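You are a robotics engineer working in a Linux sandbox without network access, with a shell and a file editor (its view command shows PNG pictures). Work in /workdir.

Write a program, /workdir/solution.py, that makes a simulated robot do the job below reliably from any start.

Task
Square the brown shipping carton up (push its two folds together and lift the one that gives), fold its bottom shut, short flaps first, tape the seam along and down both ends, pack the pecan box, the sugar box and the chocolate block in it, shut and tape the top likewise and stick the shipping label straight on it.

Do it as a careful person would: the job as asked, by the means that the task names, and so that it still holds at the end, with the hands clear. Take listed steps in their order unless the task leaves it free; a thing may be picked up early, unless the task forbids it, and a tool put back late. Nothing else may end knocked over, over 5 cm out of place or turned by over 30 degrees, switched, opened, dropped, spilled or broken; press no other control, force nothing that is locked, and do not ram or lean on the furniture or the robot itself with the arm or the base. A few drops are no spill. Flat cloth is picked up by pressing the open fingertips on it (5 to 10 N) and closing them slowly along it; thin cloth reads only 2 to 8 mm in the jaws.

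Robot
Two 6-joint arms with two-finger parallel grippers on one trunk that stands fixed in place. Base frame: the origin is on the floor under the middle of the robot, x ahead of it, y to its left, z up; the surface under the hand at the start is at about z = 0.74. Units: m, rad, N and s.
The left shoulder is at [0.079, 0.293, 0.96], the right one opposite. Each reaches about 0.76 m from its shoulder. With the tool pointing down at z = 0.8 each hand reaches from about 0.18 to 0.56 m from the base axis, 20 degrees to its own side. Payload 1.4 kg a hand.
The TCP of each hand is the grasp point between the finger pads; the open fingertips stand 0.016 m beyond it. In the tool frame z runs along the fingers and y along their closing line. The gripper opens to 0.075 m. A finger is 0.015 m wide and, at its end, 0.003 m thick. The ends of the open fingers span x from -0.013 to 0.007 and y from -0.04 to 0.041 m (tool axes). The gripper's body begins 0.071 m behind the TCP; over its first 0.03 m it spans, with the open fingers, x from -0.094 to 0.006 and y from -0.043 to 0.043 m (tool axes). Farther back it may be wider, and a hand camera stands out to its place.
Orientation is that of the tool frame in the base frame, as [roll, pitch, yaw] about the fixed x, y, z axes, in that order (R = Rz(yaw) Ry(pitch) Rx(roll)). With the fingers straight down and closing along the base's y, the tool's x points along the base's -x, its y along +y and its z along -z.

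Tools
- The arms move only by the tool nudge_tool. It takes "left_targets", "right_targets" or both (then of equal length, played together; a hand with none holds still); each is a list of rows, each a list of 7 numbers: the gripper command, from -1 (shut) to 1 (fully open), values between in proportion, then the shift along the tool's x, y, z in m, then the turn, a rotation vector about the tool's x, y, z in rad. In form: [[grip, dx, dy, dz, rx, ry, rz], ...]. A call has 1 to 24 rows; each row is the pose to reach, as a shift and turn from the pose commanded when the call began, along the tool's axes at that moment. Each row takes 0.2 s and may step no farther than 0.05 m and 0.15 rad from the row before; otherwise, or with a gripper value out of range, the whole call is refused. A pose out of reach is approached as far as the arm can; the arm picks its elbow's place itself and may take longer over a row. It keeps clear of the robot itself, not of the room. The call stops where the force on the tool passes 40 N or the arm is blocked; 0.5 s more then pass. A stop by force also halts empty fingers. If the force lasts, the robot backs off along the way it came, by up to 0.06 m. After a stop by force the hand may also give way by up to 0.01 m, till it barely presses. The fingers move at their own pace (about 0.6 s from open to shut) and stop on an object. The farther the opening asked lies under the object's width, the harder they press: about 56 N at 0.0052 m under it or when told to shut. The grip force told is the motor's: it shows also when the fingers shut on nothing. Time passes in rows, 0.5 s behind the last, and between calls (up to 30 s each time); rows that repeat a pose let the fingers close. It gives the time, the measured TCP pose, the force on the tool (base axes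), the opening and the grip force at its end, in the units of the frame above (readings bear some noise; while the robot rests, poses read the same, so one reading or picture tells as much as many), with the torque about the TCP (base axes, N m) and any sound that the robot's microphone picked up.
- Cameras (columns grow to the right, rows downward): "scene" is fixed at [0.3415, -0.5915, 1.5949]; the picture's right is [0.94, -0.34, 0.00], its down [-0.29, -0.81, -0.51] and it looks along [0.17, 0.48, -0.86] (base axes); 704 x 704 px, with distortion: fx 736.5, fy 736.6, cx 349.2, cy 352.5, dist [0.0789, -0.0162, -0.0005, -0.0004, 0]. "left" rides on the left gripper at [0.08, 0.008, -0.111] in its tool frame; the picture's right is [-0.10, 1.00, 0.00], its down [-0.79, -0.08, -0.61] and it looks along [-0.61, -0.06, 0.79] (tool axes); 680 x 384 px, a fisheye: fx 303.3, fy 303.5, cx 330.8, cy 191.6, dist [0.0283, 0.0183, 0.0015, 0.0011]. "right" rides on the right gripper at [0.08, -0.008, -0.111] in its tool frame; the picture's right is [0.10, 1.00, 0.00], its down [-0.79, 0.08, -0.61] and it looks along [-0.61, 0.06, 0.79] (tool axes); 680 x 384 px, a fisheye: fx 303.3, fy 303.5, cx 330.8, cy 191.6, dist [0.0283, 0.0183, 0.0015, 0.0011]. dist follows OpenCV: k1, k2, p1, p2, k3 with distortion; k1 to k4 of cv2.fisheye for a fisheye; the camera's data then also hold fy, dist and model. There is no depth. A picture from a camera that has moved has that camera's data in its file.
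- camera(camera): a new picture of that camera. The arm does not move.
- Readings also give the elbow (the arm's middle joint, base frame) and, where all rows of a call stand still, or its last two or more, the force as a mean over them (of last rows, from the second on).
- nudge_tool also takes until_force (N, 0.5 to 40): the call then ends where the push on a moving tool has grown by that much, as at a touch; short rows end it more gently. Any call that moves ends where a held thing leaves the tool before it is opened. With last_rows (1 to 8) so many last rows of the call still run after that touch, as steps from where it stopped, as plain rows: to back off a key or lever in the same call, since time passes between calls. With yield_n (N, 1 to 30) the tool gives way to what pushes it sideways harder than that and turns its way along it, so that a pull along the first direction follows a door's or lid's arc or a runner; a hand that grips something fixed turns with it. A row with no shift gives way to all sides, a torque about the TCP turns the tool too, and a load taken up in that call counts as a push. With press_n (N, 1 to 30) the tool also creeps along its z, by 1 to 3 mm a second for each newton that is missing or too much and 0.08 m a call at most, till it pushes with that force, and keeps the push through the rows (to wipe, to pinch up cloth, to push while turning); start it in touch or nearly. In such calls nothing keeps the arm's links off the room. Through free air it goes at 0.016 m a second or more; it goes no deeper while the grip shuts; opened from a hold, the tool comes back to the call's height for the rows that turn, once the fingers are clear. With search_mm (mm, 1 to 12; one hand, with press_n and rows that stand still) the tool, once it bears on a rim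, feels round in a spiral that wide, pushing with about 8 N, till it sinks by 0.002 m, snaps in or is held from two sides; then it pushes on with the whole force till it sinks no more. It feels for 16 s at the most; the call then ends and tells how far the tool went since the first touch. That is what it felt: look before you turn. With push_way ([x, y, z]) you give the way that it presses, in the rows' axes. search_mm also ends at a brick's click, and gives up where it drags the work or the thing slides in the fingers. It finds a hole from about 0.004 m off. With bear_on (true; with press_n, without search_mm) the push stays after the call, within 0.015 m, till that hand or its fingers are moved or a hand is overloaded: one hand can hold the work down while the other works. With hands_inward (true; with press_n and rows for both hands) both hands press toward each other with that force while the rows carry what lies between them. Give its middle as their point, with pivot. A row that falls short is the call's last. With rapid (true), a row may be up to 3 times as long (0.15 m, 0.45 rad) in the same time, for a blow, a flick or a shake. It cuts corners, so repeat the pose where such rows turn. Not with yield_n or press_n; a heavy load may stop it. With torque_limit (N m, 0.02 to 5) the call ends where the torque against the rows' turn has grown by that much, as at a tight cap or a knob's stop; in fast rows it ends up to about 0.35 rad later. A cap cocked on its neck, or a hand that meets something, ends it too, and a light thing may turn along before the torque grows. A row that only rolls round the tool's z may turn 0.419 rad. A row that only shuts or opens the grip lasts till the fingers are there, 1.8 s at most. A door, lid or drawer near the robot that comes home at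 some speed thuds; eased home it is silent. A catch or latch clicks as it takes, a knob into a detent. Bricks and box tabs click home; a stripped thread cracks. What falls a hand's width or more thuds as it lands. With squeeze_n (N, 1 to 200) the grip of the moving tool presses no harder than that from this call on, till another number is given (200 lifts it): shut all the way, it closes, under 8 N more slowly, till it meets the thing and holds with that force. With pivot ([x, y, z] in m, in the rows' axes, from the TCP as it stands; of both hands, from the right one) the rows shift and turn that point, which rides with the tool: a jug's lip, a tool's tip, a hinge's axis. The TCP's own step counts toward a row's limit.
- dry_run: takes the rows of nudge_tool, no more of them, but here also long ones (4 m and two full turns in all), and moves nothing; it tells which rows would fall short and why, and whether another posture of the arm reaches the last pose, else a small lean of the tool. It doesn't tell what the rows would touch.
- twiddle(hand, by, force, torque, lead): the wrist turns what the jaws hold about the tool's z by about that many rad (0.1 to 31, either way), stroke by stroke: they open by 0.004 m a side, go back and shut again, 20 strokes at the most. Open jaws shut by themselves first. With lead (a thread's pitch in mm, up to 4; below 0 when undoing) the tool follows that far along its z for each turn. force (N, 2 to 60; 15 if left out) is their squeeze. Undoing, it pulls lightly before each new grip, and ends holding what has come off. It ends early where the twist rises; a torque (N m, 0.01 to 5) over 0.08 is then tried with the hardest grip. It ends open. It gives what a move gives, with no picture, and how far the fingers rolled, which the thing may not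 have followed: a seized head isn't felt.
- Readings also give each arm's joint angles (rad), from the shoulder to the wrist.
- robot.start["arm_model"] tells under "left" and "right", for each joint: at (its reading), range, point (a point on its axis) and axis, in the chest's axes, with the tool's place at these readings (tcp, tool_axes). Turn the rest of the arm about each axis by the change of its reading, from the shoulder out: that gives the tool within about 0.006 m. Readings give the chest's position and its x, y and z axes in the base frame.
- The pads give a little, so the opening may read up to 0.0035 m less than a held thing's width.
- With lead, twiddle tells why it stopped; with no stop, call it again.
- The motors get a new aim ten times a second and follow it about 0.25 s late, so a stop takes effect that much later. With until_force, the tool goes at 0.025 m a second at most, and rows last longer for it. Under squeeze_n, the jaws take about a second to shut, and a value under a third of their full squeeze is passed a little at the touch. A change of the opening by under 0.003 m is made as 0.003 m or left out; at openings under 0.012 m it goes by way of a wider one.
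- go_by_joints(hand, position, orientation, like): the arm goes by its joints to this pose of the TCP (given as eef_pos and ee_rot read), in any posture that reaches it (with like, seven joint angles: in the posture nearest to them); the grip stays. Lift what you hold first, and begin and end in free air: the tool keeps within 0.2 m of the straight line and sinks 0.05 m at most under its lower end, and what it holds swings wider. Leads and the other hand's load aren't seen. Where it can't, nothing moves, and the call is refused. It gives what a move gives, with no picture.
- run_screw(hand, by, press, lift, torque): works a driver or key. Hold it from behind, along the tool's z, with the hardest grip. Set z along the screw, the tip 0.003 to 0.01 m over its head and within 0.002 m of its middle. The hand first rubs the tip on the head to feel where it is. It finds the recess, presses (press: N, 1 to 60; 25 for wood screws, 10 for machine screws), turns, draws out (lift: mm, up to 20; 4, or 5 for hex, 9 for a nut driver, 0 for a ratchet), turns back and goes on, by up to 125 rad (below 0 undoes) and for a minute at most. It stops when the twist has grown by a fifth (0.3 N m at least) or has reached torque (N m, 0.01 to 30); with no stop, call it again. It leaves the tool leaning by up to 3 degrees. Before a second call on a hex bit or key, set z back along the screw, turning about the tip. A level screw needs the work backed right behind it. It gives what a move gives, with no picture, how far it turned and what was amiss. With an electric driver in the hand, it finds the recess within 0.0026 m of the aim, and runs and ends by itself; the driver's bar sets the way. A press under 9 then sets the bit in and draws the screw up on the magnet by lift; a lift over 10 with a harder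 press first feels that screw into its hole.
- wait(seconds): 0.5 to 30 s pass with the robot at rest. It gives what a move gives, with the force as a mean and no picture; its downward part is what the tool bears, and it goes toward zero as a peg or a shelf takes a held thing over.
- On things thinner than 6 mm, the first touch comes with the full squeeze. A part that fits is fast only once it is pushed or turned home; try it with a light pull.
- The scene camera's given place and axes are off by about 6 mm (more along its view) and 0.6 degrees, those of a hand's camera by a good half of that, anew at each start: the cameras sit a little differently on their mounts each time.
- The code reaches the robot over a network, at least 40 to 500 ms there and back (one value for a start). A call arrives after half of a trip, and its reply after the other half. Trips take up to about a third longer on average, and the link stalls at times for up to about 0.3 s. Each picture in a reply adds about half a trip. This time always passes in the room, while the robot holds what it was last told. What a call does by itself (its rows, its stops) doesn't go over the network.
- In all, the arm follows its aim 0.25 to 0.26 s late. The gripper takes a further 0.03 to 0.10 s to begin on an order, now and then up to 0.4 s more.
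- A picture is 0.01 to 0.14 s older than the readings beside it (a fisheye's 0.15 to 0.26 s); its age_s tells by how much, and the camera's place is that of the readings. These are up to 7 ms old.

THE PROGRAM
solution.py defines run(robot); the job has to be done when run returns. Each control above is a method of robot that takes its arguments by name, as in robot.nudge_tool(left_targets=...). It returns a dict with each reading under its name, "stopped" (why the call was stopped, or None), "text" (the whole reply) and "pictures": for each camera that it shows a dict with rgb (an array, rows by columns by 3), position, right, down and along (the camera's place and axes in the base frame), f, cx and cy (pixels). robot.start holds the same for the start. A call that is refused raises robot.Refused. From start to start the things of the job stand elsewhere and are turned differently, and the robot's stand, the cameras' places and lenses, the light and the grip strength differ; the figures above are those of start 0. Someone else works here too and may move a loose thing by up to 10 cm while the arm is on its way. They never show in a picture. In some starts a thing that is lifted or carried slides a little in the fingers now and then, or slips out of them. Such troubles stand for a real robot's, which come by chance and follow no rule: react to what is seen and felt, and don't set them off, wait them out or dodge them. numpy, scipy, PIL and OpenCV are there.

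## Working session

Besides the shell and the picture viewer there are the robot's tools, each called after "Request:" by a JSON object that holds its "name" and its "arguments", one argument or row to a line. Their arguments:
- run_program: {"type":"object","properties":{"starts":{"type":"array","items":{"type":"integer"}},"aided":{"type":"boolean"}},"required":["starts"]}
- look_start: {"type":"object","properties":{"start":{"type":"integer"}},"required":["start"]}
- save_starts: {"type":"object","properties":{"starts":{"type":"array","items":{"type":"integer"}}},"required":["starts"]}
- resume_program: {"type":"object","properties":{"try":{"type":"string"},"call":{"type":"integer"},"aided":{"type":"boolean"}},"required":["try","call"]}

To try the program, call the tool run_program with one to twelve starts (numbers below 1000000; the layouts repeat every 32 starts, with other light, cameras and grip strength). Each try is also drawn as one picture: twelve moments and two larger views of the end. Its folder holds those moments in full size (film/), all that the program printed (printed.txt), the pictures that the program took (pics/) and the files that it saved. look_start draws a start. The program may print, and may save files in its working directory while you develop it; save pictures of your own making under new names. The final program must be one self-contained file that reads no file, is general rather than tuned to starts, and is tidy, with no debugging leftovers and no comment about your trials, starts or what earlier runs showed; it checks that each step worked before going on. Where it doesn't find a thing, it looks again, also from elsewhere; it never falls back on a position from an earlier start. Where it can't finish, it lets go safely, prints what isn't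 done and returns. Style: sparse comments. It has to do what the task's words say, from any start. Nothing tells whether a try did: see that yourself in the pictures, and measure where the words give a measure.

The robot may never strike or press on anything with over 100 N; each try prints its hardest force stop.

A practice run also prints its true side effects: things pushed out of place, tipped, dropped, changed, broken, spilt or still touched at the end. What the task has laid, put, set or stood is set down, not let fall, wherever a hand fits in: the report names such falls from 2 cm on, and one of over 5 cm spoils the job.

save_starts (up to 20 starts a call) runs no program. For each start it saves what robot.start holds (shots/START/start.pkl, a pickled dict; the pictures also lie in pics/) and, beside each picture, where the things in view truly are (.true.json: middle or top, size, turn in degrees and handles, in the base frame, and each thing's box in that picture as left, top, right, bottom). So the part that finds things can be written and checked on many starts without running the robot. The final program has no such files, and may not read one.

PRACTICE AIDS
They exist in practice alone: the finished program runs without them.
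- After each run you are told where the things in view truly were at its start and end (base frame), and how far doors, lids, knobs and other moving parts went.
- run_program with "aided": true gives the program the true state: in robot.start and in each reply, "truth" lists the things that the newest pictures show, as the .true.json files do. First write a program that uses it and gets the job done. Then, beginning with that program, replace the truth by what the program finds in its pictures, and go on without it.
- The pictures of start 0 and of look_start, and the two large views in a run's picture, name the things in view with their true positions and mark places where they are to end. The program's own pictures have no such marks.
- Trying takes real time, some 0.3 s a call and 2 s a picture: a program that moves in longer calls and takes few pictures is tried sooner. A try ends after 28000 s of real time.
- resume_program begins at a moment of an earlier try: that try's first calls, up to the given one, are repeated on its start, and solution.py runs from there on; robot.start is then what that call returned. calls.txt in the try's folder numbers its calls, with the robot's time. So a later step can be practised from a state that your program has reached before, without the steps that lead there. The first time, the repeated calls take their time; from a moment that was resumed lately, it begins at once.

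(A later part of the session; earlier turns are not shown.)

```bash
cd /workdir; cat src/f_fold.py
```

```text
# ---------------------------------------------------------------- folding

FLAT_PLACE, TUCK_PLACE, SEAM_PLACE, ROLL_PLACE = vec(0.42, 0.02, 0), vec(0.41, -0.04, 10), vec(0.45, 0, 65), vec(0.47, 0, 76)
RING = np.array([vec(0.14 * cos(a), 0.14 * sin(a), z) for a in range(0, 360, 10) for z in (TABLE + 0.01, FEEDER_TOP)])
PAD, ASTRIDE, PRISING, SLIDING = vec(0.007, 0, 0.016), 0.045, 0.016, 47
ALONG_FOLDS = 0, -0.03, 0.03
LONG_FLAP = {'left': 'far', 'right': 'near'}
SQUEEZE = (17, 15), (22, 18), (30, 18), (38, 16), (45, 14), (48, 13), (55, 13), (65, 11.5), (75, 10), (85, 9), (95, 8.5)


def between(a, b, n):
    return np.linspace(a, b, n)


def near(place, reach, step, turns=(0,)):
    """Places round this one."""
    ticks = np.arange(-reach, reach + 1e-6, step)
    return [place + shift for shift in itertools.product(ticks, ticks, turns)]


def shifted(place, left, ahead=0.0):
    return place + Rz(place[2]) @ vec(ahead, left, 0)


def fingertip(h, place, point, tilt, force=(0, 0, 0), pitch=20, at=TIP):
    """A fingertip at a point given about the flat carton's middle."""
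    G = Rz(place[2])
    return touch(h, vec(*place[:2], TABLE) + G @ point, G @ Rx(-SIDE[h] * tilt) @ Ry(-pitch) @ DOWN, G @ force, at)


def pressing(h, start, place, down, ahead=np.zeros(3), up=0.0):
    """A fingertip on this hand's half of the flat carton, at a spot that was well clear of the trunk at the start."""
    out = np.clip(0.32 - start[0] + SIDE[h] * 0.11 * sin(start[2]), 0.01, 0.08)
    return fingertip(h, place, vec(out, SIDE[h] * 0.11, 0.011 + up), 10, Rz(-place[2]) @ ahead - down * Z)


def folds(angle):
    """The left fold and the right one, once the walls have opened by this angle."""
    left = vec(0, 0.19, CARD)
    return left, left + vec(0, -LENGTH - WIDTH * cos(angle), WIDTH * sin(angle))


def slid(place, angle, share=1.0):
    """The carton slides to the right as it opens, so that it needs no more room than it did flat."""
    return shifted(place, -share * WIDTH * (1 - cos(np.clip(angle, SLIDING, 90)) / cos(SLIDING)))


def prop(place, angle, force, up):
    """The edge of the left fingertips in the crease of their fold. At first they stand on the table as a stop."""
    A, C = folds(angle)
    push = force * unit(C - A)
    height, load = (-0.003, vec(0, min(0, 4 + push[1]), -8 * (up == 0))) if angle < SLIDING else (0.004, push * (0, 1, 0.7))
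    return fingertip('left', place, A + (height + up) * Z, np.interp(angle, [55, 105], [25, 57]), load, 14, PAD - 0.003 * Y)


def prise(h, place, angle, force=0.0, down=0.0, off=0.0, up=0.0):
    """One right fingertip in the crease of its fold; it gets its height from the other, which rests on the table."""
    A, C = folds(angle)
    return prop(place, angle, force, up) if h == 'left' else fingertip(
        h, place, C + vec(0, -off, up - 0.002), 25, force * unit(A - C) - down * Z, 12, PAD + (0.003 + PRISING / 2) * Y)


def squeeze(h, place, angle, force=0.0, off=0.0, up=0.0):
    """Once the walls have parted, the shut right fingers lie against their fold."""
    A, C = folds(angle)
    return prop(place, angle, force, up) if h == 'left' else fingertip(
        h, place, C + vec(0, -0.004 * ramp(angle, 20, 90) - off, up - 0.012), np.interp(angle, [20, 90], [7, -15]), force * unit(A - C))


def overbend(place, angle, force, up=0.0):
    slant = np.interp(angle, [105, 135], [22, 5])
    return fingertip('right', place, folds(angle)[1] + vec(0, -0.006, up - 0.006), -20, force * vec(0, sin(slant), -cos(slant)))


def pinch(k, name, angle, along, lean, roll):
    """The jaws across a flap; lean turns the fingers in the flap's plane."""
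    hinge, d, n = k.flap(name, angle)
    side = k.v if name in SIDE else k.u
    z = side * sin(lean) - d * cos(lean)
    return hinge + 0.057 * d + along * side, frame(z, cross(roll * n, z))


def poke(k, h, angle, force=0.0, facing=0.0, off=0.0, r=0.056):
    """Shut fingers on this hand's short flap, r from its hinge; they push square to a flap at the angle facing."""
    hinge, d, n = k.flap(h, angle)
    R = k.R @ Ry(-15) @ Rx(-SIDE[h] * np.interp(angle, [30, 100], [35, 22])) @ DOWN
    return touch(h, hinge + r * d + (0.004 + off) * n - 0.02 * k.v, R, -force * k.flap(h, facing)[2])


def tuck(k, h, angle, force=0.0, off=0.0):
    """Likewise, but turned to reach down into the carton."""
    hinge, d, n = k.flap(h, angle)
    s, Q, lean = SIDE[h], k.R @ Ry(-8), np.interp(angle, [50, 135], [38, 25])
    z = Q @ vec(0, -s * sin(lean), -cos(lean))
    return touch(h, hinge + 0.043 * d + (0.002 + off) * n + 0.01 * k.v, frame(z, cross(s * Q @ X, z)), -force * n, PAD)


def shove(k, h, angle, force=0.0, facing=90.0, off=0.0, ahead=np.zeros(3), r=None, u=0.065, tilt=None):
    """Shut fingers on this hand's long flap, with the seam running toward the robot."""
    hinge, d, n = k.flap(LONG_FLAP[h], angle)
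    R = k.R @ Rz(-90) @ Rx(-SIDE[h] * (tilt or np.interp(angle, [30, 90], [45, 30]))) @ Ry(-20) @ DOWN
    point = hinge + (r or np.interp(angle, [0, 70], [0.054, 0.06])) * d + (0.004 + off) * n + u * k.u
    return touch(h, point, R, ahead - force * k.flap(LONG_FLAP[h], facing)[2])


def on_flap(k, name, tip):
    """The angle to which a fingertip at this point has taken a flap, and how far it is from the hinge."""
    hinge, up, out = k.flap(name, 0)
    inward, high = (hinge - tip) @ out, (tip - hinge) @ up
    return deg(np.arctan2(inward, high)), np.hypot(inward, high)


def astride(k, force=0.0, off=0.0, up=0.0):
    """The left fingers on both sides of their long flap: one backs it, the other holds the near short flap down."""
    point = k.at(WIDTH / 2 + CARD + off, 0.075 + 1.6 * max(0, up - 0.015), up - 0.008)
    return touch('left', point, k.R @ Rz(-90) @ Rx(-5) @ Ry(-53) @ DOWN, -force * k.v - 2 * (up == 0) * Z, TIP + ASTRIDE / 2 * Y)


def span(k, v, u, force, z=0.002):
    """The left hand's fingertips on the shut flaps; its jaws open across the seam."""
    return touch('left', k.at(v, u, z), k.R @ Rz(-90) @ Ry(-35) @ DOWN, -force * Z, PAD)


def clasp(h, place, angle, clear=0.0, force=0.0, off=0.0):
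    """Level fingers on a long wall: the left tip is a pivot, and the open right jaws roll the carton about it."""
    k = carton(place, Rx(angle), SHUT, OPEN)
    slant, lean = (14, 31) if h == 'left' else (angle + 48, np.interp(angle, [0, 30, 90], [11, 7, 4]))
    n, T = SIDE[h] * k.v, Rz(place[2] - 90) @ Ry(slant)
    z = T[:, 0] * sin(lean) - n * cos(lean)
    point = k.c + clear * Z + (WIDTH / 2 + CARD + 0.002 + off) * n + 0.035 * k.u + 0.01 * k.R[:, 2]
    return touch(h, point, Rz(np.clip(place[2], 74, 84) - place[2]) @ frame(z, cross(-T[:, 2], z)), 0.5 * (clear > 0) * Z - force * n)


class Folder(Looker):
    """Handles the carton."""

    def both(self, pose, *steps, **options):
        """Moves both hands through pose(hand, *step)."""
        self.move({h: [pose(h, *step) for step in steps] for h in SIDE}, **options)

    def gap(self, P, place, *but):
        """How far points about a place stay from the things on the table."""
        return distance(self.boxes('table', *but), P @ Rz(place[2]).T + vec(*place[:2], 0)).min()

    def carton_spot(self, place, swing=0.0):
        """The place nearest to this one with room for the carton to turn, and to swing this far to the right."""
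        return choose(near(place, 0.06, 0.01), lambda p: norm((p - place) * (1.5, 1, 0)) / 8,
                      lambda p: (self.gap(RING, shifted(p, -far), 'carton', 'flat carton') for far in {0, swing}), 0.015)

    def room_at_folds(self, place):
        for pose, *steps in ((prise, (2, 0, 0, 0.03, 0.001)), (prise, (2, 0, 0, 0.03, 0.05), (10, 26)), (squeeze, (12, 0, 0.01), (60, 12), (95, 9))):
            for h in SIDE:
                yield self.ease(h, [pose(h, slid(place, step[0]), *step) for step in steps], ('table', 'flat carton', 'carton'), 0)

    def flat_spot(self, now):
        """Where to square the carton: near the usual place, with room for it and for both hands."""
        P = lattice(KINDS['flat carton'].solid, 0.02)

        def cost(option):
            place, along = option
            return 0.04 * norm((place - FLAT_PLACE) * (1.5, 1, 0.004)) + 0.05 * abs(along) - 0.001 * (place is now)

        def worth(option):
            place, along = option
            yield place[0] - 0.388
            yield 0.007 + self.gap(P, place, 'flat carton')
            yield from self.room_at_folds(shifted(place, 0.014, along))
            yield from (0.012 + self.gap(P, p, 'flat carton') for p in between(place, now, 5)[1:4])
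            yield from (self.ease(h, [pressing(h, now, place, 8, -3 * X)], ('table', 'flat carton'), 0) for h in SIDE)

        return choose(itertools.product([now, *near(FLAT_PLACE, 0.14, 0.02, (0, -10, 10, -20, 20))], ALONG_FOLDS), cost, worth, 0.012)[0]

    def drag_flat(self):
        """Slides the flat carton under two fingertips to where it can be squared."""
        place = self.find('flat carton', SIDE)
        goal = self.flat_spot(place)
        for _ in range(4):
            self.say('flat', place, '->', goal, choose.most)  # DEV
            if norm((goal - place) * (1, 1, 0.002)) < 0.015:
                break
            for h in SIDE:
                self.travel(h, pressing(h, place, place, 0, up=0.05), 0)
            if self.still_there('flat carton', 'scene', *SIDE):
                way = {h: pressing(h, place, goal, 0)[0] - pressing(h, place, place, 0)[0] for h in SIDE}
                self.both(pressing, (place, place, 0), (place, place, 8))
                self.move({h: [pressing(h, place, p, 8, 3.5 * unit(way[h])) for p in between(place, goal, 5)] for h in SIDE}, step=0.012)
                self.move({h: [self.pose(h), back(self.pose(h), 0.05)] for h in SIDE})
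            place = self.find('flat carton', SIDE)
        return place

    def push_folds(self, pose, *steps, step=0.012):
        """Takes both hands through (place, angle, force) steps; gives how much farther apart they are than the folds would be."""
        self.both(pose, *steps, step=step, at_once=True)
        spare = norm(self.tip('left') - self.tip('right')) - norm(np.subtract(*folds(steps[-1][1])))
        self.peek('push %s spare %d lag %s' % (steps[-1][1:], spare * 1e3, [round(norm(self.sent[h][0] - self.read(h)[0]) * 1e3) for h in SIDE]))  # DEV
        if spare < -0.04 and steps[-1][1] < SLIDING:
            raise Trouble('a fingertip has slid off its fold')
        return spare

    def part_walls(self, place):
        """Pushes the flat carton's folds together and lifts the right one."""
        self.approach(*((h, prise(h, place, 2, 0, 0, 0.03, 0.05), opening) for h, opening in (('left', 0), ('right', PRISING))))
        self.both(prise, (place, 2, 0, 0, 0.03, 0.018))
        self.both(prise, (place, 2, 0, 5, 0.03), step=0.005)
        down = (2, 3, 1.2)[self.attempt % 3]
        self.both(prise, (place, 2, 0, down, 0.03), step=0.003)
        self.both(prise, (place, 2, 2, down), (place, 2, 8, 3), step=0.003)
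        shut = self.push_folds(prise, (place, 7, 14), (place, 7, 17))
        spare = self.push_folds(prise, *((place, *step) for step in ((8, 22), (9, 27), (12, 27), (22, 22), (33, 18))), step=0.009)
        self.both(prise, (place, 20, 12), (place, 12, 5), (place, 12, 0, 0, 0.02))
        if spare > shut + 0.008:
            raise Trouble('the folds do not give')
        self.jaws('right', 0)

    def bend_over(self, place):
        """Holds the walls well past upright, so that they spring back to square."""
        tip = (self.tip('right') - vec(*place[:2], TABLE)) @ Rz(place[2])
        angle = 180 - deg(np.arcsin(np.clip((tip[2] + 0.008) / WIDTH, 0.8, 0.96)))
        place = shifted(place, tip[1] + 0.006 - folds(angle)[1][1])
        self.go('right', overbend(place, angle, 8))
        self.withdraw('left', 0.1, aside=0.055 * Rz(place[2]) @ Y)
        self.go('right', *(overbend(place, a, 10) for a in between(angle, 139, 4)[1:]))
        self.wait(15)
        self.peek('over %d' % angle)  # DEV
        self.go('right', *(overbend(place, *step) for step in ((110, 5), (90, 0, 0.005), (75, 0, 0.04))))

    def square(self):
        angle = 90 + self.carton.skew if self.carton else 0
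        flat, angle = angle < 8.5, max(angle, 12)
        if flat:
            if self.carton:
                self.note('flat carton', self.carton.place)
                del self.world['carton']
            self.carton = None
            place = self.drag_flat()
            del self.world['flat carton']
            self.expect(carton(place, LYING, OPEN, OPEN)._replace(skew=-88.0).put(place))
        place, share = shifted(self.carton.place, 0.014 + WIDTH / 2 * (cos(90 + self.carton.skew) - 1)), np.interp(angle, [15, 35], [1, 0])
        outcomes = [self.carton._replace(skew=float(a - 90)).put(shifted(slid(place, a + 30, share), WIDTH / 2 * (1 - cos(a)))) for a in (90, 65, 40, 10)]
        place = shifted(place, 0, choose(ALONG_FOLDS, lambda a: 0.05 * abs(a), lambda a: self.room_at_folds(shifted(place, 0, a)), 0.012))
        self.say('at folds', place, choose.most)  # DEV
        with self.handling(*outcomes, skew=12):
            if flat:
                self.part_walls(place)
            else:
                self.approach(*((h, squeeze(h, place, angle, 0, 0.03, 0.06), 0) for h in SIDE))
                self.both(squeeze, (place, angle, 0, 0.03, 0.018), (place, angle, 0, 0.03), step=0.008)
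            self.both(squeeze, (place, angle, 0, 0.012), (place, angle, 3), step=0.008)
            self.peek('seated')  # DEV
            for low, high in ((0, SLIDING), (SLIDING, 80), (80, 100)):
                steps = [(slid(place, a, share), a, min(force, 3 + 2.5 * (a - angle))) for a, force in SQUEEZE if max(low, angle) < a < high]
                if steps and self.push_folds(squeeze, *steps, step=0.009) > 0.035:
                    raise Trouble('the folds do not give')
            self.bend_over(place)
        if not -2.5 < self.carton.skew < 8:
            raise Trouble('the carton is not square')

    def lug(self, h, poses):
        """Pinches a flap at the first pose, and takes the carton through the others."""
        self.approach((h, back(poses[0], 0.055), 0.05))
        self.go(h, poses[0])
        self.jaws(h, 0, squeeze_n=200)
        if not 0.001 < self.width(h) < 0.008:
            raise Trouble('no flap came between the fingers')
        self.go(h, *poses[1:])
        self.peek('lugged')  # DEV
        self.withdraw(h, 0.06, 0.05)

    def best_grasp(self, options):
        """Of (handicap, hand, poses) the hand and the poses that suit the arm best."""
        def whole(poses):
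            return [back(poses[0], 0.055), *poses, back(poses[-1], 0.035)]

        return choose(options, lambda o: 0.01 * (o[0] - min(0.35, margin(o[1], whole(o[2])))),
                      lambda o: [self.ease(o[1], whole(o[2]), ('carton', 'table'), 0.03)], 0.005)[1:]

    def swivel(self, place, within=0.025):
        """Drags the standing carton by a long flap to a place, unless it is there."""
        for _ in range(4):
            k = self.carton
            if norm((k.place - place) * (1, 1, 0.003)) < within:
                return
            way = [k.put(p) for p in between(k.place, place, 5)]
            with self.handling(way[-1], k):
                self.lug(*self.best_grasp(
                    (0.005 * abs(flex) + abs(along) + 0.001 * abs(lean), h, [pinch(s, name, flex, along, lean, roll) for s in way])
                    for h, name, along, lean, flex, roll in itertools.product(
                        SIDE, ('near', 'far'), (-0.05, 0, 0.05), (-40, -20, 0, 20, 40), (0, -12), (1, -1))))

    def stand_up(self):
        """Lifts the lying carton by its uppermost bottom flap, and sets it down on its top flaps."""
        k = self.carton._replace(skew=0.0)
        goal = self.carton_spot(TUCK_PLACE)

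        def way(s, lean, swing, dip, flex):
            places = [k.place + (goal - k.place) * vec(t, t, 0) + ramp(t, 0.3, 1) * (s * swing - k.place[2]) * Z for t in between(0, 1, 8)]
            steps = [(k.put(p, Ry(84 * t - 84), 0.018), -7) for p, t in zip(places, between(0, 1, 8))]
            steps += [(k.put(places[-1], STANDING, -0.002), 0), (k.put(goal, STANDING), flex)]
            first = pinch(k, 'far', 0, 0, -s * lean, s)[0], pinch(k, 'far', -dip, 0, -s * lean, s)[1]
            return [first, *(pinch(c, 'far', angle, 0, -s * lean, s) for c, angle in steps)]

        options = [(0.002 * abs(lean - 35) + 0.002 * abs(s * swing - goal[2]) + 0.004 * (dip + flex), h, way(s, lean, swing, dip, flex))
                   for (h, s), lean, swing, dip, flex in itertools.product(SIDE.items(), (30, 40, 50), (10, 20, 30), (15, 25), (0, 8))]
        with self.handling(k.put(goal, STANDING), k, skew=6):
            self.lug(*self.best_grasp(options))
        if self.carton.R[2, 2] < 0.5:
            raise Trouble('the carton still lies on its side')

    def press_flap(self, h, name, pose, counter):
        """Pushes a flap down with the force that it asks for, while the other hand holds against that; gives the carton as it has slid."""
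        k, other, out = self.carton, OTHER[h], self.carton.flap(name, 0)[2]
        angle, force = 4, 2
        self.move({h: [pose(k, h, 0), pose(k, h, angle, force, 0)], other: [counter(0), counter(force)]}, step=0.01)
        start = self.tip(other)
        for _ in range(18):
            now = k._replace(c=k.c + ((self.tip(other) - start) @ out) * out)
            reached, r = on_flap(now, name, self.tip(h))
            self.say('shoved %d %d' % (angle, reached), 'r', r, 'slid', (now.c - k.c) @ out, '%.1f' % force, quiet=True)  # DEV
            if not 0.022 < r < 0.085 or reached > 110:
                raise Trouble('the fingertip has slid off the flap')
            if angle == 90 and reached > 72:
                self.move({h: [pose(now, h, 90, min(force + 4, 13), 90)], other: [counter(0)]}, step=0.01)
                return now
            force = np.clip(force + 0.2 * (angle - 4 - reached), 0, 14)
            angle, facing = min(90, reached + 19), reached + 11 + np.clip((r - 0.056) / 0.002, -8, 8)
            self.move({h: [pose(now, h, angle, force, facing)], other: [counter((force + 1) * cos(facing))]}, step=0.01)
        raise Trouble('a flap does not go down')

    def note_flaps(self, before, tips):
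        """The short flaps spring back by some 45 degrees from where the fingertips have taken them."""
        k, angles = self.carton, dict(zip(SIDE, before.upper))
        for h, tip in tips.items():
            reached, r = on_flap(k, h, tip)
            angles[h] = np.clip(reached - 45 if r > 0.022 else 0, angles[h], 90)
        self.say('flaps', np.round(list(angles.values())))  # DEV
        self.expect(k._replace(upper=(*angles.values(), *k.upper[2:])))

    def poke_flaps(self):
        k, tips = self.carton, {}
        with self.handling(k._replace(upper=(50, 50, 0, 0), skew=0.0), k, flaps=(15, 15, 3, 3)):
            self.approach(*((h, poke(k, h, 0, off=0.03), 0) for h in SIDE))
            self.both(partial(poke, k), (5, 1), (10, 2.5), (20, 4), (35, 4.5, 12), (65, 4.5, 45), (95, 4, 85), step=0.012)
            self.wait(3)
            self.peek('poked')  # DEV
            tips = {h: self.tip(h) for h in SIDE}
            self.both(partial(poke, k), (70,), (45, 0, 0, 0.01), (20, 0, 0, 0.04))
        self.note_flaps(k, tips)

    def poke_flap(self, h):
        """Folds the one short flap that still stands, with the other hand behind the opposite wall."""
        k, other, tips = self.carton, OTHER[h], {}
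        with self.handling(k._replace(upper=tuple(50 if name == h else angle for name, angle in zip(FLAPS, k.upper))), k, flaps=(15, 15, 3, 3)):
            self.approach((h, poke(k, h, 0, off=0.03), 0), (other, poke(k, other, 0, off=0.03, r=-0.012), 0))
            now = self.press_flap(h, h, poke, partial(poke, k, other, 0, r=-0.012))
            self.wait(3)
            tips = {h: self.tip(h)}
            self.move({h: [poke(now, h, 70), poke(now, h, 35, off=0.03)], other: [poke(now, other, 0, off=0.04, r=0.01)]})
        self.note_flaps(k, tips)

    def tuck_flaps(self):
        k, angles, tips = self.carton, dict.fromkeys(SIDE, 138), {}
        with self.handling(k._replace(upper=TUCKED), k, flaps=(10, 10, 3, 3)):
            self.approach(*((h, tuck(k, h, 45, off=0.035), 0) for h in SIDE))
            self.both(partial(tuck, k), (50,), (90, 4), (115, 5), (138, 6), step=0.012)
            for _ in range(3):
                angles = {h: min(165, angles[h] + 0.8 * (147 - max(110, on_flap(k, h, self.tip(h, PAD))[0]))) for h in SIDE}
                self.move({h: [tuck(k, h, angles[h], 6)] for h in SIDE}, step=0.008)
            self.wait(15)
            self.peek('tucked %d %d' % tuple(angles.values()))  # DEV
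            tips = {h: self.tip(h, PAD) for h in SIDE}
            self.both(partial(tuck, k), (110,), (80,), (50, 0, 0.03))
        self.note_flaps(k, tips)

    def fold_short(self):
        """Folds both short flaps in, so far that they stay level once they have sprung back."""
        self.swivel(self.carton_spot(TUCK_PLACE))
        if max(self.carton.upper[:2]) < 30:
            self.poke_flaps()
        for h, angle in zip(SIDE, self.carton.upper):
            if angle < 30:
                self.poke_flap(h)
        if min(self.carton.upper[:2]) > 30:
            self.tuck_flaps()
        if min(self.carton.upper[:2]) < 70:
            raise Trouble('a short flap has not stayed down')

    def fold_long(self):
        """Folds the long flaps down one by one, each against the other hand, and lets them spring half open."""
        k = self.carton
        with self.handling(*(k._replace(upper=(90, 90, *angles)) for angles in ((55, 55), (55, 0), (0, 0), (0, 55))), flaps=(1, 1, 10, 10)):
            self.approach(('left', astride(k, off=0.02, up=0.05), ASTRIDE))
            self.go('left', astride(k, off=0.02, up=0.025), astride(k, off=0.01))
            self.travel('right', shove(k, 'right', 0, off=0.03), 0)
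            k = self.press_flap('right', 'near', shove, partial(astride, k))
            self.expect(k._replace(upper=(90, 90, 55, k.upper[3])))
            self.go('left', astride(k, off=0.02), astride(k, off=0.02, up=0.05))
            self.travel('left', shove(k, 'left', 0, off=0.03), 0)
            k = self.press_flap('left', 'far', shove, lambda force: shove(k, 'right', 90, 10 + 0.8 * force, ahead=0.7 * force * k.v))
            self.wait(12)
            self.both(partial(shove, k), (70,), (45, 0, 0, 0.015))
        if min(self.carton.upper[2:]) < 40:
            raise Trouble('a long flap is not folded')

    def roll_on_end(self):
        """Lifts the carton between both hands, and rolls it forward by a quarter turn."""
        k, force = self.carton, 7
        goal = self.carton_spot(ROLL_PLACE)
        with self.handling(carton(goal - vec(0.02, 0, 0), ON_END, OPEN, SHUT), k.put(goal)):
            self.approach(*((h, clasp(h, k.place, 0, off=0.03), opening) for h, opening in (('left', 0), ('right', 0.068))))
            self.both(clasp, (k.place, 0), (k.place, 0, 0, force), (goal, 0, 0.008, force), step=0.01, turn=0.06)
            self.both(clasp, *((goal, angle, 0.012, force) for angle in between(7.5, 90, 12)), step=0.012, turn=0.07)
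            self.peek('rolled')  # DEV
            self.both(clasp, (goal, 90, -0.004, force), (goal, 90, -0.002), (goal, 90, 0, 0, 0.03), step=0.008)

    def roll_upright(self):
        """Lifts the carton by its uppermost top flap, so that it swings upright."""
        k = self.carton
        goal = self.carton_spot(TUCK_PLACE, 0.035)

        def way(lean):
            steps = [(k.put(k.place + (goal - k.place) * vec(t, t, ramp(t, 0.3, 1)), Rx(90 * t - 90), 0.015), 18 * t) for t in between(0, 1, 7)]
            steps += [(k.put(goal, STANDING), 8), (k.put(goal, STANDING, -0.001), 0)]
            return [pinch(k, 'right', 0, 0, lean, -1),
                    *(loaded('right', *pinch(s, 'right', a, 0, lean, -1), (s.c, 1.2 * Z)) for s, a in steps)]

        with self.handling(k.put(goal, STANDING), k):
            self.lug(*self.best_grasp([(0.004 * abs(lean - 22), 'right', way(lean)) for lean in (12, 22, 32)]))

    def turn_over(self):
        if self.carton.lower == OPEN:
            self.roll_on_end()
        if self.carton.lower == SHUT and self.carton.R[2, 2] < 0.5:
            self.roll_upright()
        if self.carton.lower == OPEN or self.carton.R[2, 2] < 0.5:
            raise Trouble('the carton is not upright')
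```

Request:
{"name": "run_program", "arguments": {
  "starts": [3,6,22,33,34,37,39,63,42,43,46,47],
  "aided": true
}}

```text
start 3: the program ran to its end; ended at 1066 s after 608 calls; force stops 0; side effects: none; picture: runs/101_start3/film.png
truly, at the start (base frame, m): brown shipping carton middle [0.493, 0.048, 0.742], turned -87.0 degrees; pecan box middle [0.471, 0.261, 0.762], turned -88.0 degrees; brown shipping carton inside top [0.443, 0.045, 0.823], turned -87.0 degrees; sugar box middle [0.371, -0.305, 0.762], turned 99.0 degrees; chocolate block middle [0.356, 0.277, 0.753], turned 84.0 degrees; shipping label middle [0.606, 0.274, 0.815], turned -68.0 degrees; brown shipping carton left bottom flap middle [0.399, 0.073, 0.748], turned to 0.0 degrees (shut 90.0, open 0.0); brown shipping carton back bottom flap middle [0.406, -0.117, 0.751], turned to 0.0 degrees (shut 90.0, open 0.0); brown shipping carton front bottom flap middle [0.396, 0.043, 0.742], turned to 0.0 degrees (shut 90.0, open 0.0); brown shipping carton right bottom flap middle [0.411, -0.147, 0.745], turned to -0.0 degrees (shut 90.0, open 0.0); brown shipping carton left wall middle [0.491, 0.078, 0.748], turned to 2.0 degrees (shut 90.0, open 0.0); brown shipping carton back wall middle [0.502, -0.111, 0.751], turned to 178.0 degrees (shut 90.0, open 0.0); brown shipping carton right wall middle [0.504, -0.142, 0.745], turned to 2.0 degrees (shut 90.0, open 0.0); brown shipping carton left top flap middle [0.583, 0.084, 0.748], turned to 0.0 degrees (shut 90.0, open 0.0); label feeder middle [0.63, 0.283, 0.777], turned -68.0 degrees; brown shipping carton front top flap middle [0.589, 0.054, 0.742], turned to 0.0 degrees (shut 90.0, open 0.0)
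truly, at the end (base frame, m): brown shipping carton middle [0.407, -0.077, 0.797], turned 153.0 degrees; shipping label middle [0.425, -0.035, 0.855], turned -117.0 degrees; brown shipping carton right top flap middle [0.379, 0.031, 0.849], turned to 89.8 degrees (shut 90.0, open 0.0); red tape gun middle [0.594, -0.386, 0.769], turned 5.0 degrees; brown shipping carton right wall middle [0.342, 0.049, 0.797], turned to 87.6 degrees (shut 90.0, open 0.0); brown shipping carton back top flap middle [0.458, 0.036, 0.853], turned to 90.0 degrees (shut 90.0, open 0.0); brown shipping carton back wall middle [0.476, 0.072, 0.797], turned to 92.4 degrees (shut 90.0, open 0.0); brown shipping carton front top flap middle [0.426, -0.041, 0.853], turned to 90.1 degrees (shut 90.0, open 0.0); brown shipping carton left top flap middle [0.504, -0.036, 0.849], turned to 89.9 degrees (shut 90.0, open 0.0); brown shipping carton front bottom flap middle [0.426, -0.041, 0.742], turned to 90.0 degrees (shut 90.0, open 0.0); label feeder middle [0.63, 0.283, 0.777], turned -68.0 degrees; brown shipping carton left wall middle [0.541, -0.053, 0.797], turned to 87.6 degrees (shut 90.0, open 0.0)
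truly, parts that move: brown shipping carton left bottom flap turns from 90 (shut) to 0 (open) degrees: 0 at the start, 0 to 151.5 on the way, 89.7 at the end; brown shipping carton back bottom flap turns from 90 (shut) to 0 (open) degrees: 0 at the start, -17.9 to 90.3 on the way, 90 at the end; brown shipping carton front bottom flap turns from 90 (shut) to 0 (open) degrees: 0 at the start, -1 to 90.4 on the way, 90 at the end; brown shipping carton right bottom flap turns from 90 (shut) to 0 (open) degrees: -0 at the start, -0 to 147.9 on the way, 89.7 at the end; brown shipping carton left wall turns from 90 (shut) to 0 (open) degrees: 2 at the start, 2 to 134.9 on the way, 87.6 at the end; brown shipping carton back wall turns from 90 (shut) to 0 (open) degrees: 178 at the start, 45.1 to 178 on the way, 92.4 at the end; brown shipping carton right wall turns from 90 (shut) to 0 (open) degrees: 2 at the start, 2 to 134.9 on the way, 87.6 at the end; brown shipping carton left top flap turns from 90 (shut) to 0 (open) degrees: 0 at the start, -1.7 to 148.1 on the way, 89.9 at the end
351 74.648] [ 0.6   -0.385  5.311] [True, False, False, False] 0.027 9
#596 saw tape gu (538 -352 74) e(5 3 0) 0.79 0.8
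#600 gripped tape gun 0.0218 l(329 200 985) F[0 0 0] f[0 0 0] r(536 -422 755) F[ 0  0 -1] f[0 0 0]
#608 saw tape gu (600 -389 5) e(6 -3 0) 0.82 1.6
                                                                                                                                                                                                                                                                                                                                                                                                                                                                                                                                                                                                                                                                                                                                                                                                                                                                                                                                                                                                                                                                                                                                                                                                                                                                                                                                                                                                                                                                                                                                                                                                                                                                                                                                                                                                                                                                                                                                                                                                                                                                                                                                                                                                                                  
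[0]
[1]
[2]
[3]
[4]
[5]
[6]
[7]
[8]
[9]
[10]
[11]
[12]
calls 608 time 1066 real 2647

start 6: the program ran to its end; ended at 1041 s after 669 calls; force stops 0; side effects: none; picture: runs/101_start6/film.png
truly, at the start (base frame, m): brown shipping carton middle [0.454, 0.108, 0.742], turned -83.0 degrees; pecan box middle [0.525, 0.306, 0.762], turned -119.0 degrees; brown shipping carton inside top [0.404, 0.102, 0.823], turned -83.0 degrees; sugar box middle [0.409, -0.235, 0.762], turned -83.0 degrees; chocolate block middle [0.398, 0.311, 0.753], turned -149.0 degrees; shipping label middle [0.686, 0.313, 0.815], turned -92.0 degrees; brown shipping carton back bottom flap middle [0.377, -0.062, 0.751], turned to 0.0 degrees (shut 90.0, open 0.0); brown shipping carton right bottom flap middle [0.384, -0.092, 0.745], turned to -0.0 degrees (shut 90.0, open 0.0); brown shipping carton front bottom flap middle [0.358, 0.097, 0.742], turned to 0.0 degrees (shut 90.0, open 0.0); brown shipping carton left bottom flap middle [0.358, 0.127, 0.748], turned to 0.0 degrees (shut 90.0, open 0.0); brown shipping carton back wall middle [0.472, -0.051, 0.751], turned to 178.0 degrees (shut 90.0, open 0.0); brown shipping carton left wall middle [0.45, 0.138, 0.748], turned to 2.0 degrees (shut 90.0, open 0.0); brown shipping carton right wall middle [0.476, -0.081, 0.745], turned to 2.0 degrees (shut 90.0, open 0.0); brown shipping carton left top flap middle [0.542, 0.149, 0.748], turned to 0.0 degrees (shut 90.0, open 0.0); brown shipping carton front top flap middle [0.549, 0.119, 0.742], turned to 0.0 degrees (shut 90.0, open 0.0); brown shipping carton back top flap middle [0.568, -0.04, 0.751], turned to 0.0 degrees (shut 90.0, open 0.0)
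truly, at the end (base frame, m): brown shipping carton middle [0.409, -0.066, 0.797], turned 154.0 degrees; shipping label middle [0.429, -0.026, 0.855], turned -116.0 degrees; brown shipping carton right top flap middle [0.381, 0.038, 0.849], turned to 89.7 degrees (shut 90.0, open 0.0); red tape gun middle [0.594, -0.286, 0.769], turned 9.0 degrees; brown shipping carton right wall middle [0.345, 0.057, 0.797], turned to 90.5 degrees (shut 90.0, open 0.0); brown shipping carton back top flap middle [0.464, 0.044, 0.853], turned to 90.0 degrees (shut 90.0, open 0.0); brown shipping carton back wall middle [0.482, 0.08, 0.797], turned to 89.5 degrees (shut 90.0, open 0.0); brown shipping carton front top flap middle [0.427, -0.029, 0.853], turned to 90.0 degrees (shut 90.0, open 0.0); brown shipping carton left top flap middle [0.51, -0.024, 0.849], turned to 89.7 degrees (shut 90.0, open 0.0); brown shipping carton left wall middle [0.546, -0.042, 0.797], turned to 90.5 degrees (shut 90.0, open 0.0)
truly, parts that move: brown shipping carton back bottom flap turns from 90 (shut) to 0 (open) degrees: 0 at the start, -20.1 to 90.3 on the way, 90 at the end; brown shipping carton right bottom flap turns from 90 (shut) to 0 (open) degrees: -0 at the start, -0 to 145 on the way, 89.7 at the end; brown shipping carton front bottom flap turns from 90 (shut) to 0 (open) degrees: 0 at the start, -1.5 to 90.3 on the way, 90 at the end; brown shipping carton left bottom flap turns from 90 (shut) to 0 (open) degrees: 0 at the start, 0 to 150.8 on the way, 89.7 at the end; brown shipping carton back wall turns from 90 (shut) to 0 (open) degrees: 178 at the start, 45 to 178 on the way, 89.5 at the end; brown shipping carton left wall turns from 90 (shut) to 0 (open) degrees: 2 at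 the start, 2 to 135 on the way, 90.5 at the end; brown shipping carton right wall turns from 90 (shut) to 0 (open) degrees: 2 at the start, 2 to 135 on the way, 90.5 at the end; brown shipping carton left top flap turns from 90 (shut) to 0 (open) degrees: 0 at the start, -0.9 to 133.9 on the way, 89.7 at the end
223] [ 0.585 -0.293  8.322] [True, False, False, False] 0.028 9
#658 saw tape gu (556 -287 75) e(-5 -6 0) 0.70 0.8
#661 gripped tape gun 0.0218 l(327 207 985) F[ 0  0 -1] f[1 1 0] r(555 -356 757) F[ 0  0 -1] f[1 0 1]
#669 saw tape gu (589 -296 9) e(-5 -10 0) 0.82 2.0
                                                                                                                                                                                                                                                                                                                                                                                                                                                                                                                                                                                                                                                                                                                                                                                                                                                                                                                                                                                                                                                                                                                                                                                                                                                                                                                                                                                                                                                                                                                                                                                                                                                                                                                                                                                                                                                                                         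                                         
[0]
[1]
[2]
[3]
[4]
[5]
[6]
[7]
[8]
SLIP #375 2.2s l(478 230 970)
FAIL pack: stopped in row 7 (left hand): the held thing left the tool; the commanded pose is now the measured one
SLIP #392 1.6s l(460 255 829)
FAIL pack: stopped in row 5 (left hand): the held thing left the tool; the commanded pose is now the measured one
[9]
[10]
[11]
[12]
calls 669 time 1040 real 2668

start 22: the program ran to its end; ended at 516 s after 306 calls; force stops 0; side effects: none; picture: runs/101_start22/film.png
truly, at the start (base frame, m): brown shipping carton middle [0.467, -0.053, 0.742], turned -95.0 degrees; pecan box middle [0.478, 0.24, 0.762], turned 94.0 degrees; brown shipping carton inside top [0.417, -0.049, 0.823], turned -95.0 degrees; sugar box middle [0.359, -0.376, 0.762], turned -119.0 degrees; chocolate block middle [0.374, 0.176, 0.753], turned -174.0 degrees; shipping label middle [0.576, 0.154, 0.815], turned -74.0 degrees; brown shipping carton back bottom flap middle [0.357, -0.205, 0.751], turned to 0.0 degrees (shut 90.0, open 0.0); brown shipping carton front bottom flap middle [0.371, -0.045, 0.742], turned to 0.0 degrees (shut 90.0, open 0.0); brown shipping carton left bottom flap middle [0.377, -0.016, 0.748], turned to 0.0 degrees (shut 90.0, open 0.0); brown shipping carton right bottom flap middle [0.359, -0.235, 0.745], turned to -0.0 degrees (shut 90.0, open 0.0); brown shipping carton back wall middle [0.453, -0.213, 0.751], turned to 178.0 degrees (shut 90.0, open 0.0); brown shipping carton left wall middle [0.469, -0.023, 0.748], turned to 2.0 degrees (shut 90.0, open 0.0); brown shipping carton right wall middle [0.451, -0.243, 0.745], turned to 2.0 degrees (shut 90.0, open 0.0); label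 feeder middle [0.601, 0.161, 0.777], turned -74.0 degrees; brown shipping carton back top flap middle [0.549, -0.221, 0.751], turned to 0.0 degrees (shut 90.0, open 0.0); brown shipping carton front top flap middle [0.563, -0.061, 0.742], turned to 0.0 degrees (shut 90.0, open 0.0)
truly, at the end (base frame, m): brown shipping carton middle [0.413, -0.086, 0.876], turned -29.0 degrees; pecan box middle [0.478, 0.24, 0.762], turned 94.0 degrees; sugar box middle [0.359, -0.376, 0.762], turned -119.0 degrees; chocolate block middle [0.374, 0.176, 0.753], turned -174.0 degrees; shipping label middle [0.576, 0.154, 0.815], turned -74.0 degrees; brown shipping carton left bottom flap middle [0.392, 0.017, 0.929], turned to 89.3 degrees (shut 90.0, open 0.0); brown shipping carton back bottom flap middle [0.482, 0.025, 0.956], turned to 53.3 degrees (shut 90.0, open 0.0); brown shipping carton left wall middle [0.357, 0.038, 0.876], turned to 87.6 degrees (shut 90.0, open 0.0); brown shipping carton front bottom flap middle [0.429, -0.058, 0.956], turned to 53.4 degrees (shut 90.0, open 0.0); brown shipping carton back wall middle [0.498, 0.054, 0.876], turned to 92.4 degrees (shut 90.0, open 0.0); brown shipping carton right wall middle [0.553, -0.07, 0.876], turned to 87.6 degrees (shut 90.0, open 0.0); brown shipping carton front top flap middle [0.413, -0.086, 0.78], turned to 0.1 degrees (shut 90.0, open 0.0); brown shipping carton right top flap middle [0.553, -0.07, 0.784], turned to -0.0 degrees (shut 90.0, open 0.0); brown shipping carton right bottom flap middle [0.518, -0.049, 0.928], turned to 90.8 degrees (shut 90.0, open 0.0); brown shipping carton left top flap middle [0.358, 0.037, 0.784], turned to 0.9 degrees (shut 90.0, open 0.0); red tape gun middle [0.315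, -0.7, 0.769], turned -120.0 degrees
truly, parts that move: brown shipping carton back bottom flap turns from 90 (shut) to 0 (open) degrees: 0 at the start, -9.8 to 90.3 on the way, 53.3 at the end; brown shipping carton front bottom flap turns from 90 (shut) to 0 (open) degrees: 0 at the start, -0.5 to 90.4 on the way, 53.4 at the end; brown shipping carton left bottom flap turns from 90 (shut) to 0 (open) degrees: 0 at the start, 0 to 149.6 on the way, 89.3 at the end; brown shipping carton right bottom flap turns from 90 (shut) to 0 (open) degrees: -0 at the start, -0 to 149.6 on the way, 90.8 at the end; brown shipping carton back wall turns from 90 (shut) to 0 (open) degrees: 178 at the start, 45 to 178 on the way, 92.4 at the end; brown shipping carton left wall turns from 90 (shut) to 0 (open) degrees: 2 at the start, 2 to 135 on the way, 87.6 at the end; brown shipping carton right wall turns from 90 (shut) to 0 (open) degrees: 2 at the start, 2 to 135 on the way, 87.6 at the end; brown shipping carton back top flap turns from 90 (shut) to 0 (open) degrees: 0 at the start, 0 to 10.8 on the way, 1.8 at the end
82 0.4
#304 shift [  0.352  -0.002 -87.103] [ 0.477 -0.522 60.   ] [False, False, True, False] -0.019 1
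#304 drag tape gun [-0.076  0.118  0.   ] -0.026 -0.017
the right hand has no free way to [ 0.36 -0.04  0.85]
#305 take_gun:1684 shift_gun:1654 drag:1622 travel:826
                                                                                                                                                                                                                                                                                                                                                                                                                                                                                                                                                                                                                                                                                                                                                                                                                                                                                                                                                                                                                                                                                                                                                                                                                                                                                                                                                                                                                                                                                                                                                                                                                                                                                                                                                                                                                       
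[0]
[1]
[2]
[3]
[4]
FAIL handling: the tape gun is not to be seen
FAIL shut and tape the bottom: the tape does not cover the seam
FAIL gun: the right hand has no free way to [ 0.36 -0.04  0.85]
FAIL gun: the right hand has no free way to [ 0.36 -0.04  0.85]
FAIL gun: the right hand has no free way to [ 0.36 -0.04  0.85]
FAIL gun: the right hand has no free way to [ 0.36 -0.04  0.85]
FAIL gun: the right hand has no free way to [ 0.36 -0.04  0.85]
calls 306 time 512 real 1357

start 33: the program ran to its end; ended at 1065 s after 647 calls; force stops 0; side effects: none; picture: runs/101_start33/film.png
truly, at the start (base frame, m): brown shipping carton middle [0.475, 0.0, 0.742], turned -90.0 degrees; pecan box middle [0.453, 0.21, 0.762], turned -87.0 degrees; brown shipping carton inside top [0.425, 0.0, 0.823], turned -90.0 degrees; sugar box middle [0.365, -0.35, 0.762], turned -92.0 degrees; chocolate block middle [0.348, 0.23, 0.753], turned 180.0 degrees; shipping label middle [0.568, 0.21, 0.815], turned -90.0 degrees; brown shipping carton back bottom flap middle [0.379, -0.16, 0.751], turned to 0.0 degrees (shut 90.0, open 0.0); brown shipping carton right bottom flap middle [0.383, -0.19, 0.745], turned to -0.0 degrees (shut 90.0, open 0.0); brown shipping carton front bottom flap middle [0.379, 0.0, 0.742], turned to 0.0 degrees (shut 90.0, open 0.0); brown shipping carton back wall middle [0.475, -0.16, 0.751], turned to 178.0 degrees (shut 90.0, open 0.0); brown shipping carton left bottom flap middle [0.383, 0.03, 0.748], turned to 0.0 degrees (shut 90.0, open 0.0); brown shipping carton right wall middle [0.475, -0.19, 0.745], turned to 2.0 degrees (shut 90.0, open 0.0); brown shipping carton left wall middle [0.475, 0.03, 0.748], turned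 to 2.0 degrees (shut 90.0, open 0.0); brown shipping carton back top flap middle [0.571, -0.16, 0.751], turned to 0.0 degrees (shut 90.0, open 0.0); brown shipping carton right top flap middle [0.567, -0.19, 0.745], turned to -0.0 degrees (shut 90.0, open 0.0); brown shipping carton front top flap middle [0.571, 0.0, 0.742], turned to 0.0 degrees (shut 90.0, open 0.0)
truly, at the end (base frame, m): brown shipping carton middle [0.419, -0.077, 0.797], turned 155.0 degrees; pecan box middle [0.461, 0.045, 0.77], turned 153.0 degrees; shipping label middle [0.438, -0.036, 0.855], turned -116.0 degrees; brown shipping carton right top flap middle [0.386, 0.03, 0.849], turned to 89.8 degrees (shut 90.0, open 0.0); red tape gun middle [0.546, -0.418, 0.769], turned 11.0 degrees; brown shipping carton right wall middle [0.349, 0.045, 0.797], turned to 87.6 degrees (shut 90.0, open 0.0); brown shipping carton back top flap middle [0.465, 0.037, 0.853], turned to 90.0 degrees (shut 90.0, open 0.0); brown shipping carton back wall middle [0.482, 0.074, 0.797], turned to 92.4 degrees (shut 90.0, open 0.0); brown shipping carton front top flap middle [0.436, -0.04, 0.853], turned to 90.1 degrees (shut 90.0, open 0.0); brown shipping carton back bottom flap middle [0.465, 0.037, 0.742], turned to 90.0 degrees (shut 90.0, open 0.0); brown shipping carton left top flap middle [0.515, -0.032, 0.849], turned to 89.8 degrees (shut 90.0, open 0.0); label feeder middle [0.594, 0.21, 0.777], turned -90.0 degrees; brown shipping carton left bottom flap middle [0.515, -0.032, 0.745], turned to 89.7 degrees (shut 90.0, open 0.0); brown shipping carton left wall middle [0.552, -0.048, 0.797], turned to 87.6 degrees (shut 90.0, open 0.0)
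truly, parts that move: brown shipping carton back bottom flap turns from 90 (shut) to 0 (open) degrees: 0 at the start, -16.8 to 90.3 on the way, 90 at the end; brown shipping carton right bottom flap turns from 90 (shut) to 0 (open) degrees: -0 at the start, -0 to 147.7 on the way, 89.7 at the end; brown shipping carton front bottom flap turns from 90 (shut) to 0 (open) degrees: 0 at the start, -1.5 to 90.3 on the way, 90 at the end; brown shipping carton back wall turns from 90 (shut) to 0 (open) degrees: 178 at the start, 46.1 to 178 on the way, 92.4 at the end; brown shipping carton left bottom flap turns from 90 (shut) to 0 (open) degrees: 0 at the start, 0 to 147.9 on the way, 89.7 at the end; brown shipping carton right wall turns from 90 (shut) to 0 (open) degrees: 2 at the start, 2 to 133.9 on the way, 87.6 at the end; brown shipping carton left wall turns from 90 (shut) to 0 (open) degrees: 2 at the start, 2 to 133.9 on the way, 87.6 at the end; brown shipping carton back top flap turns from 90 (shut) to 0 (open) degrees: 0 at the start, 0 to 90.3 on the way, 90 at the end
] [ 0.53  -0.42   9.963] [True, False, False, False] 0.026 9
#634 saw tape gu (506 -422 72) e(-15 -5 0) 0.80 0.9
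#639 gripped tape gun 0.0217 l(327 201 978) F[-2 -1  5] f[0 0 0] r(502 -490 758) F[0 0 0] f[ 1 -1  0]
#647 saw tape gu (535 -425 10) e(-11 -7 -1) 0.81 2.0
                                                                                                                                                                                                                                                                                                                                                                                                                                                                                                                                                                                                                                                                                                                                                                                                                                                                                                                                                                                                                                                                                                                                                                                                                                                                                                                                                                                                                                                                                                                                                                                                                                                                                                                                                                                                                                                                                                                                                                                                                                                                                                                                                                                                   
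[0]
[1]
[2]
[3]
[4]
[5]
[6]
[7]
[8]
[9]
[10]
SLIP #551 4.8s r(512 -390 825)
[11]
[12]
calls 647 time 1064 real 2661

start 34: the program ran to its end; ended at 1226 s after 819 calls; force stops 1, the hardest at 40 N; side effects: kit label feed is still touched; picture: runs/101_start34/film.png
truly, at the start (base frame, m): pecan box middle [0.379, 0.396, 0.762], turned -109.0 degrees; brown shipping carton inside top [0.367, 0.157, 0.823], turned -125.0 degrees; sugar box middle [0.312, -0.25, 0.762], turned -111.0 degrees; chocolate block middle [0.273, 0.351, 0.753], turned 81.0 degrees; shipping label middle [0.478, 0.347, 0.815], turned -87.0 degrees; brown shipping carton back wall middle [0.317, -0.003, 0.751], turned to 178.0 degrees (shut 90.0, open 0.0); brown shipping carton back bottom flap middle [0.237, 0.052, 0.751], turned to 0.0 degrees (shut 90.0, open 0.0); brown shipping carton right wall middle [0.299, -0.028, 0.745], turned to 2.0 degrees (shut 90.0, open 0.0); brown shipping carton right bottom flap middle [0.224, 0.025, 0.745], turned to -0.0 degrees (shut 90.0, open 0.0); brown shipping carton back top flap middle [0.396, -0.058, 0.751], turned to 0.0 degrees (shut 90.0, open 0.0); brown shipping carton right top flap middle [0.376, -0.08, 0.745], turned to -0.0 degrees (shut 90.0, open 0.0); brown shipping carton front bottom flap middle [0.328, 0.183, 0.742], turned to 0.0 degrees (shut 90.0, open 0.0); label feeder middle [0.504, 0.349, 0.777], turned -87.0 degrees; brown shipping carton left wall middle [0.425, 0.153, 0.748], turned to 2.0 degrees (shut 90.0, open 0.0); brown shipping carton left bottom flap middle [0.349, 0.206, 0.748], turned to 0.0 degrees (shut 90.0, open 0.0); brown shipping carton front top flap middle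 [0.487, 0.074, 0.742], turned to 0.0 degrees (shut 90.0, open 0.0)
truly, at the end (base frame, m): brown shipping carton middle [0.407, -0.078, 0.797], turned 149.0 degrees; shipping label middle [0.515, 0.143, 0.74], turned -170.0 degrees; label feeder middle [0.513, 0.343, 0.777], turned -79.0 degrees; brown shipping carton back wall middle [0.486, 0.066, 0.797], turned to 92.4 degrees (shut 90.0, open 0.0); brown shipping carton back top flap middle [0.465, 0.031, 0.853], turned to 90.3 degrees (shut 90.0, open 0.0); brown shipping carton right top flap middle [0.386, 0.032, 0.849], turned to 90.0 degrees (shut 90.0, open 0.0); brown shipping carton right wall middle [0.35, 0.052, 0.797], turned to 87.6 degrees (shut 90.0, open 0.0); leaflet middle [0.714, 0.082, 0.873], turned -82.0 degrees; red tape gun middle [0.616, -0.244, 0.789], turned -166.0 degrees; brown shipping carton left top flap middle [0.506, -0.044, 0.849], turned to 90.6 degrees (shut 90.0, open 0.0); brown shipping carton front top flap middle [0.428, -0.043, 0.853], turned to 90.2 degrees (shut 90.0, open 0.0); brown shipping carton left wall middle [0.542, -0.064, 0.797], turned to 87.6 degrees (shut 90.0, open 0.0); brown shipping carton front bottom flap middle [0.428, -0.043, 0.742], turned to 90.0 degrees (shut 90.0, open 0.0)
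truly, parts that move: brown shipping carton back wall turns from 90 (shut) to 0 (open) degrees: 178 at the start, 45 to 178 on the way, 92.4 at the end; brown shipping carton back bottom flap turns from 90 (shut) to 0 (open) degrees: 0 at the start, -19.8 to 90.3 on the way, 90 at the end; brown shipping carton right wall turns from 90 (shut) to 0 (open) degrees: 2 at the start, 2 to 135 on the way, 87.6 at the end; brown shipping carton right bottom flap turns from 90 (shut) to 0 (open) degrees: -0 at the start, -0 to 148.2 on the way, 89.7 at the end; brown shipping carton back top flap turns from 90 (shut) to 0 (open) degrees: 0 at the start, 0 to 90.3 on the way, 90.3 at the end; brown shipping carton right top flap turns from 90 (shut) to 0 (open) degrees: -0 at the start, -0 to 133.8 on the way, 90 at the end; brown shipping carton front bottom flap turns from 90 (shut) to 0 (open) degrees: 0 at the start, -0.7 to 90.4 on the way, 90 at the end; brown shipping carton left wall turns from 90 (shut) to 0 (open) degrees: 2 at the start, 2 to 135 on the way, 87.6 at the end
6 120 87) 0.71 0.2
#812 off left 11
#814 saw label (607 271 7) e(92 128 87) 0.57 0.2
#814 nip (30, 0, -1) 0.01
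#815 off left 8
#818 saw label (607 264 7) e(92 121 87) 0.39 0.2
stick the label on: the label cannot be picked up
#818 work:2175 label:2138 take_label:2077
                                                                                                                                                                                                                                                                                                                                                                                                                                                                                                                                                                                                                                                                                                                                                                                                                                                                                                                                                                                                                                                                                                                                                                                                                                                                                                                                                                                                                                                                                                                                                                                                                                                                                                                                                                    
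L shut and tape the top: the tape does not cover the seam
FAIL handling: the tape gun is not to be seen
[11]
FAIL stick the label on: stopped in row 1 (left hand): the force on the tool passed its limit at 40 N (the readings are from after the stop); the commanded pose is now the mea
FAIL stick the label on: the label is not to be seen
FAIL stick the label on: the label is not to be seen
FAIL stick the label on: the label cannot be picked up
FAIL stick the label on: the label cannot be picked up
calls 819 time 1225 real 3152

start 37: the program ran to its end; ended at 1098 s after 629 calls; force stops 0; side effects: none; picture: runs/101_start37/film.png
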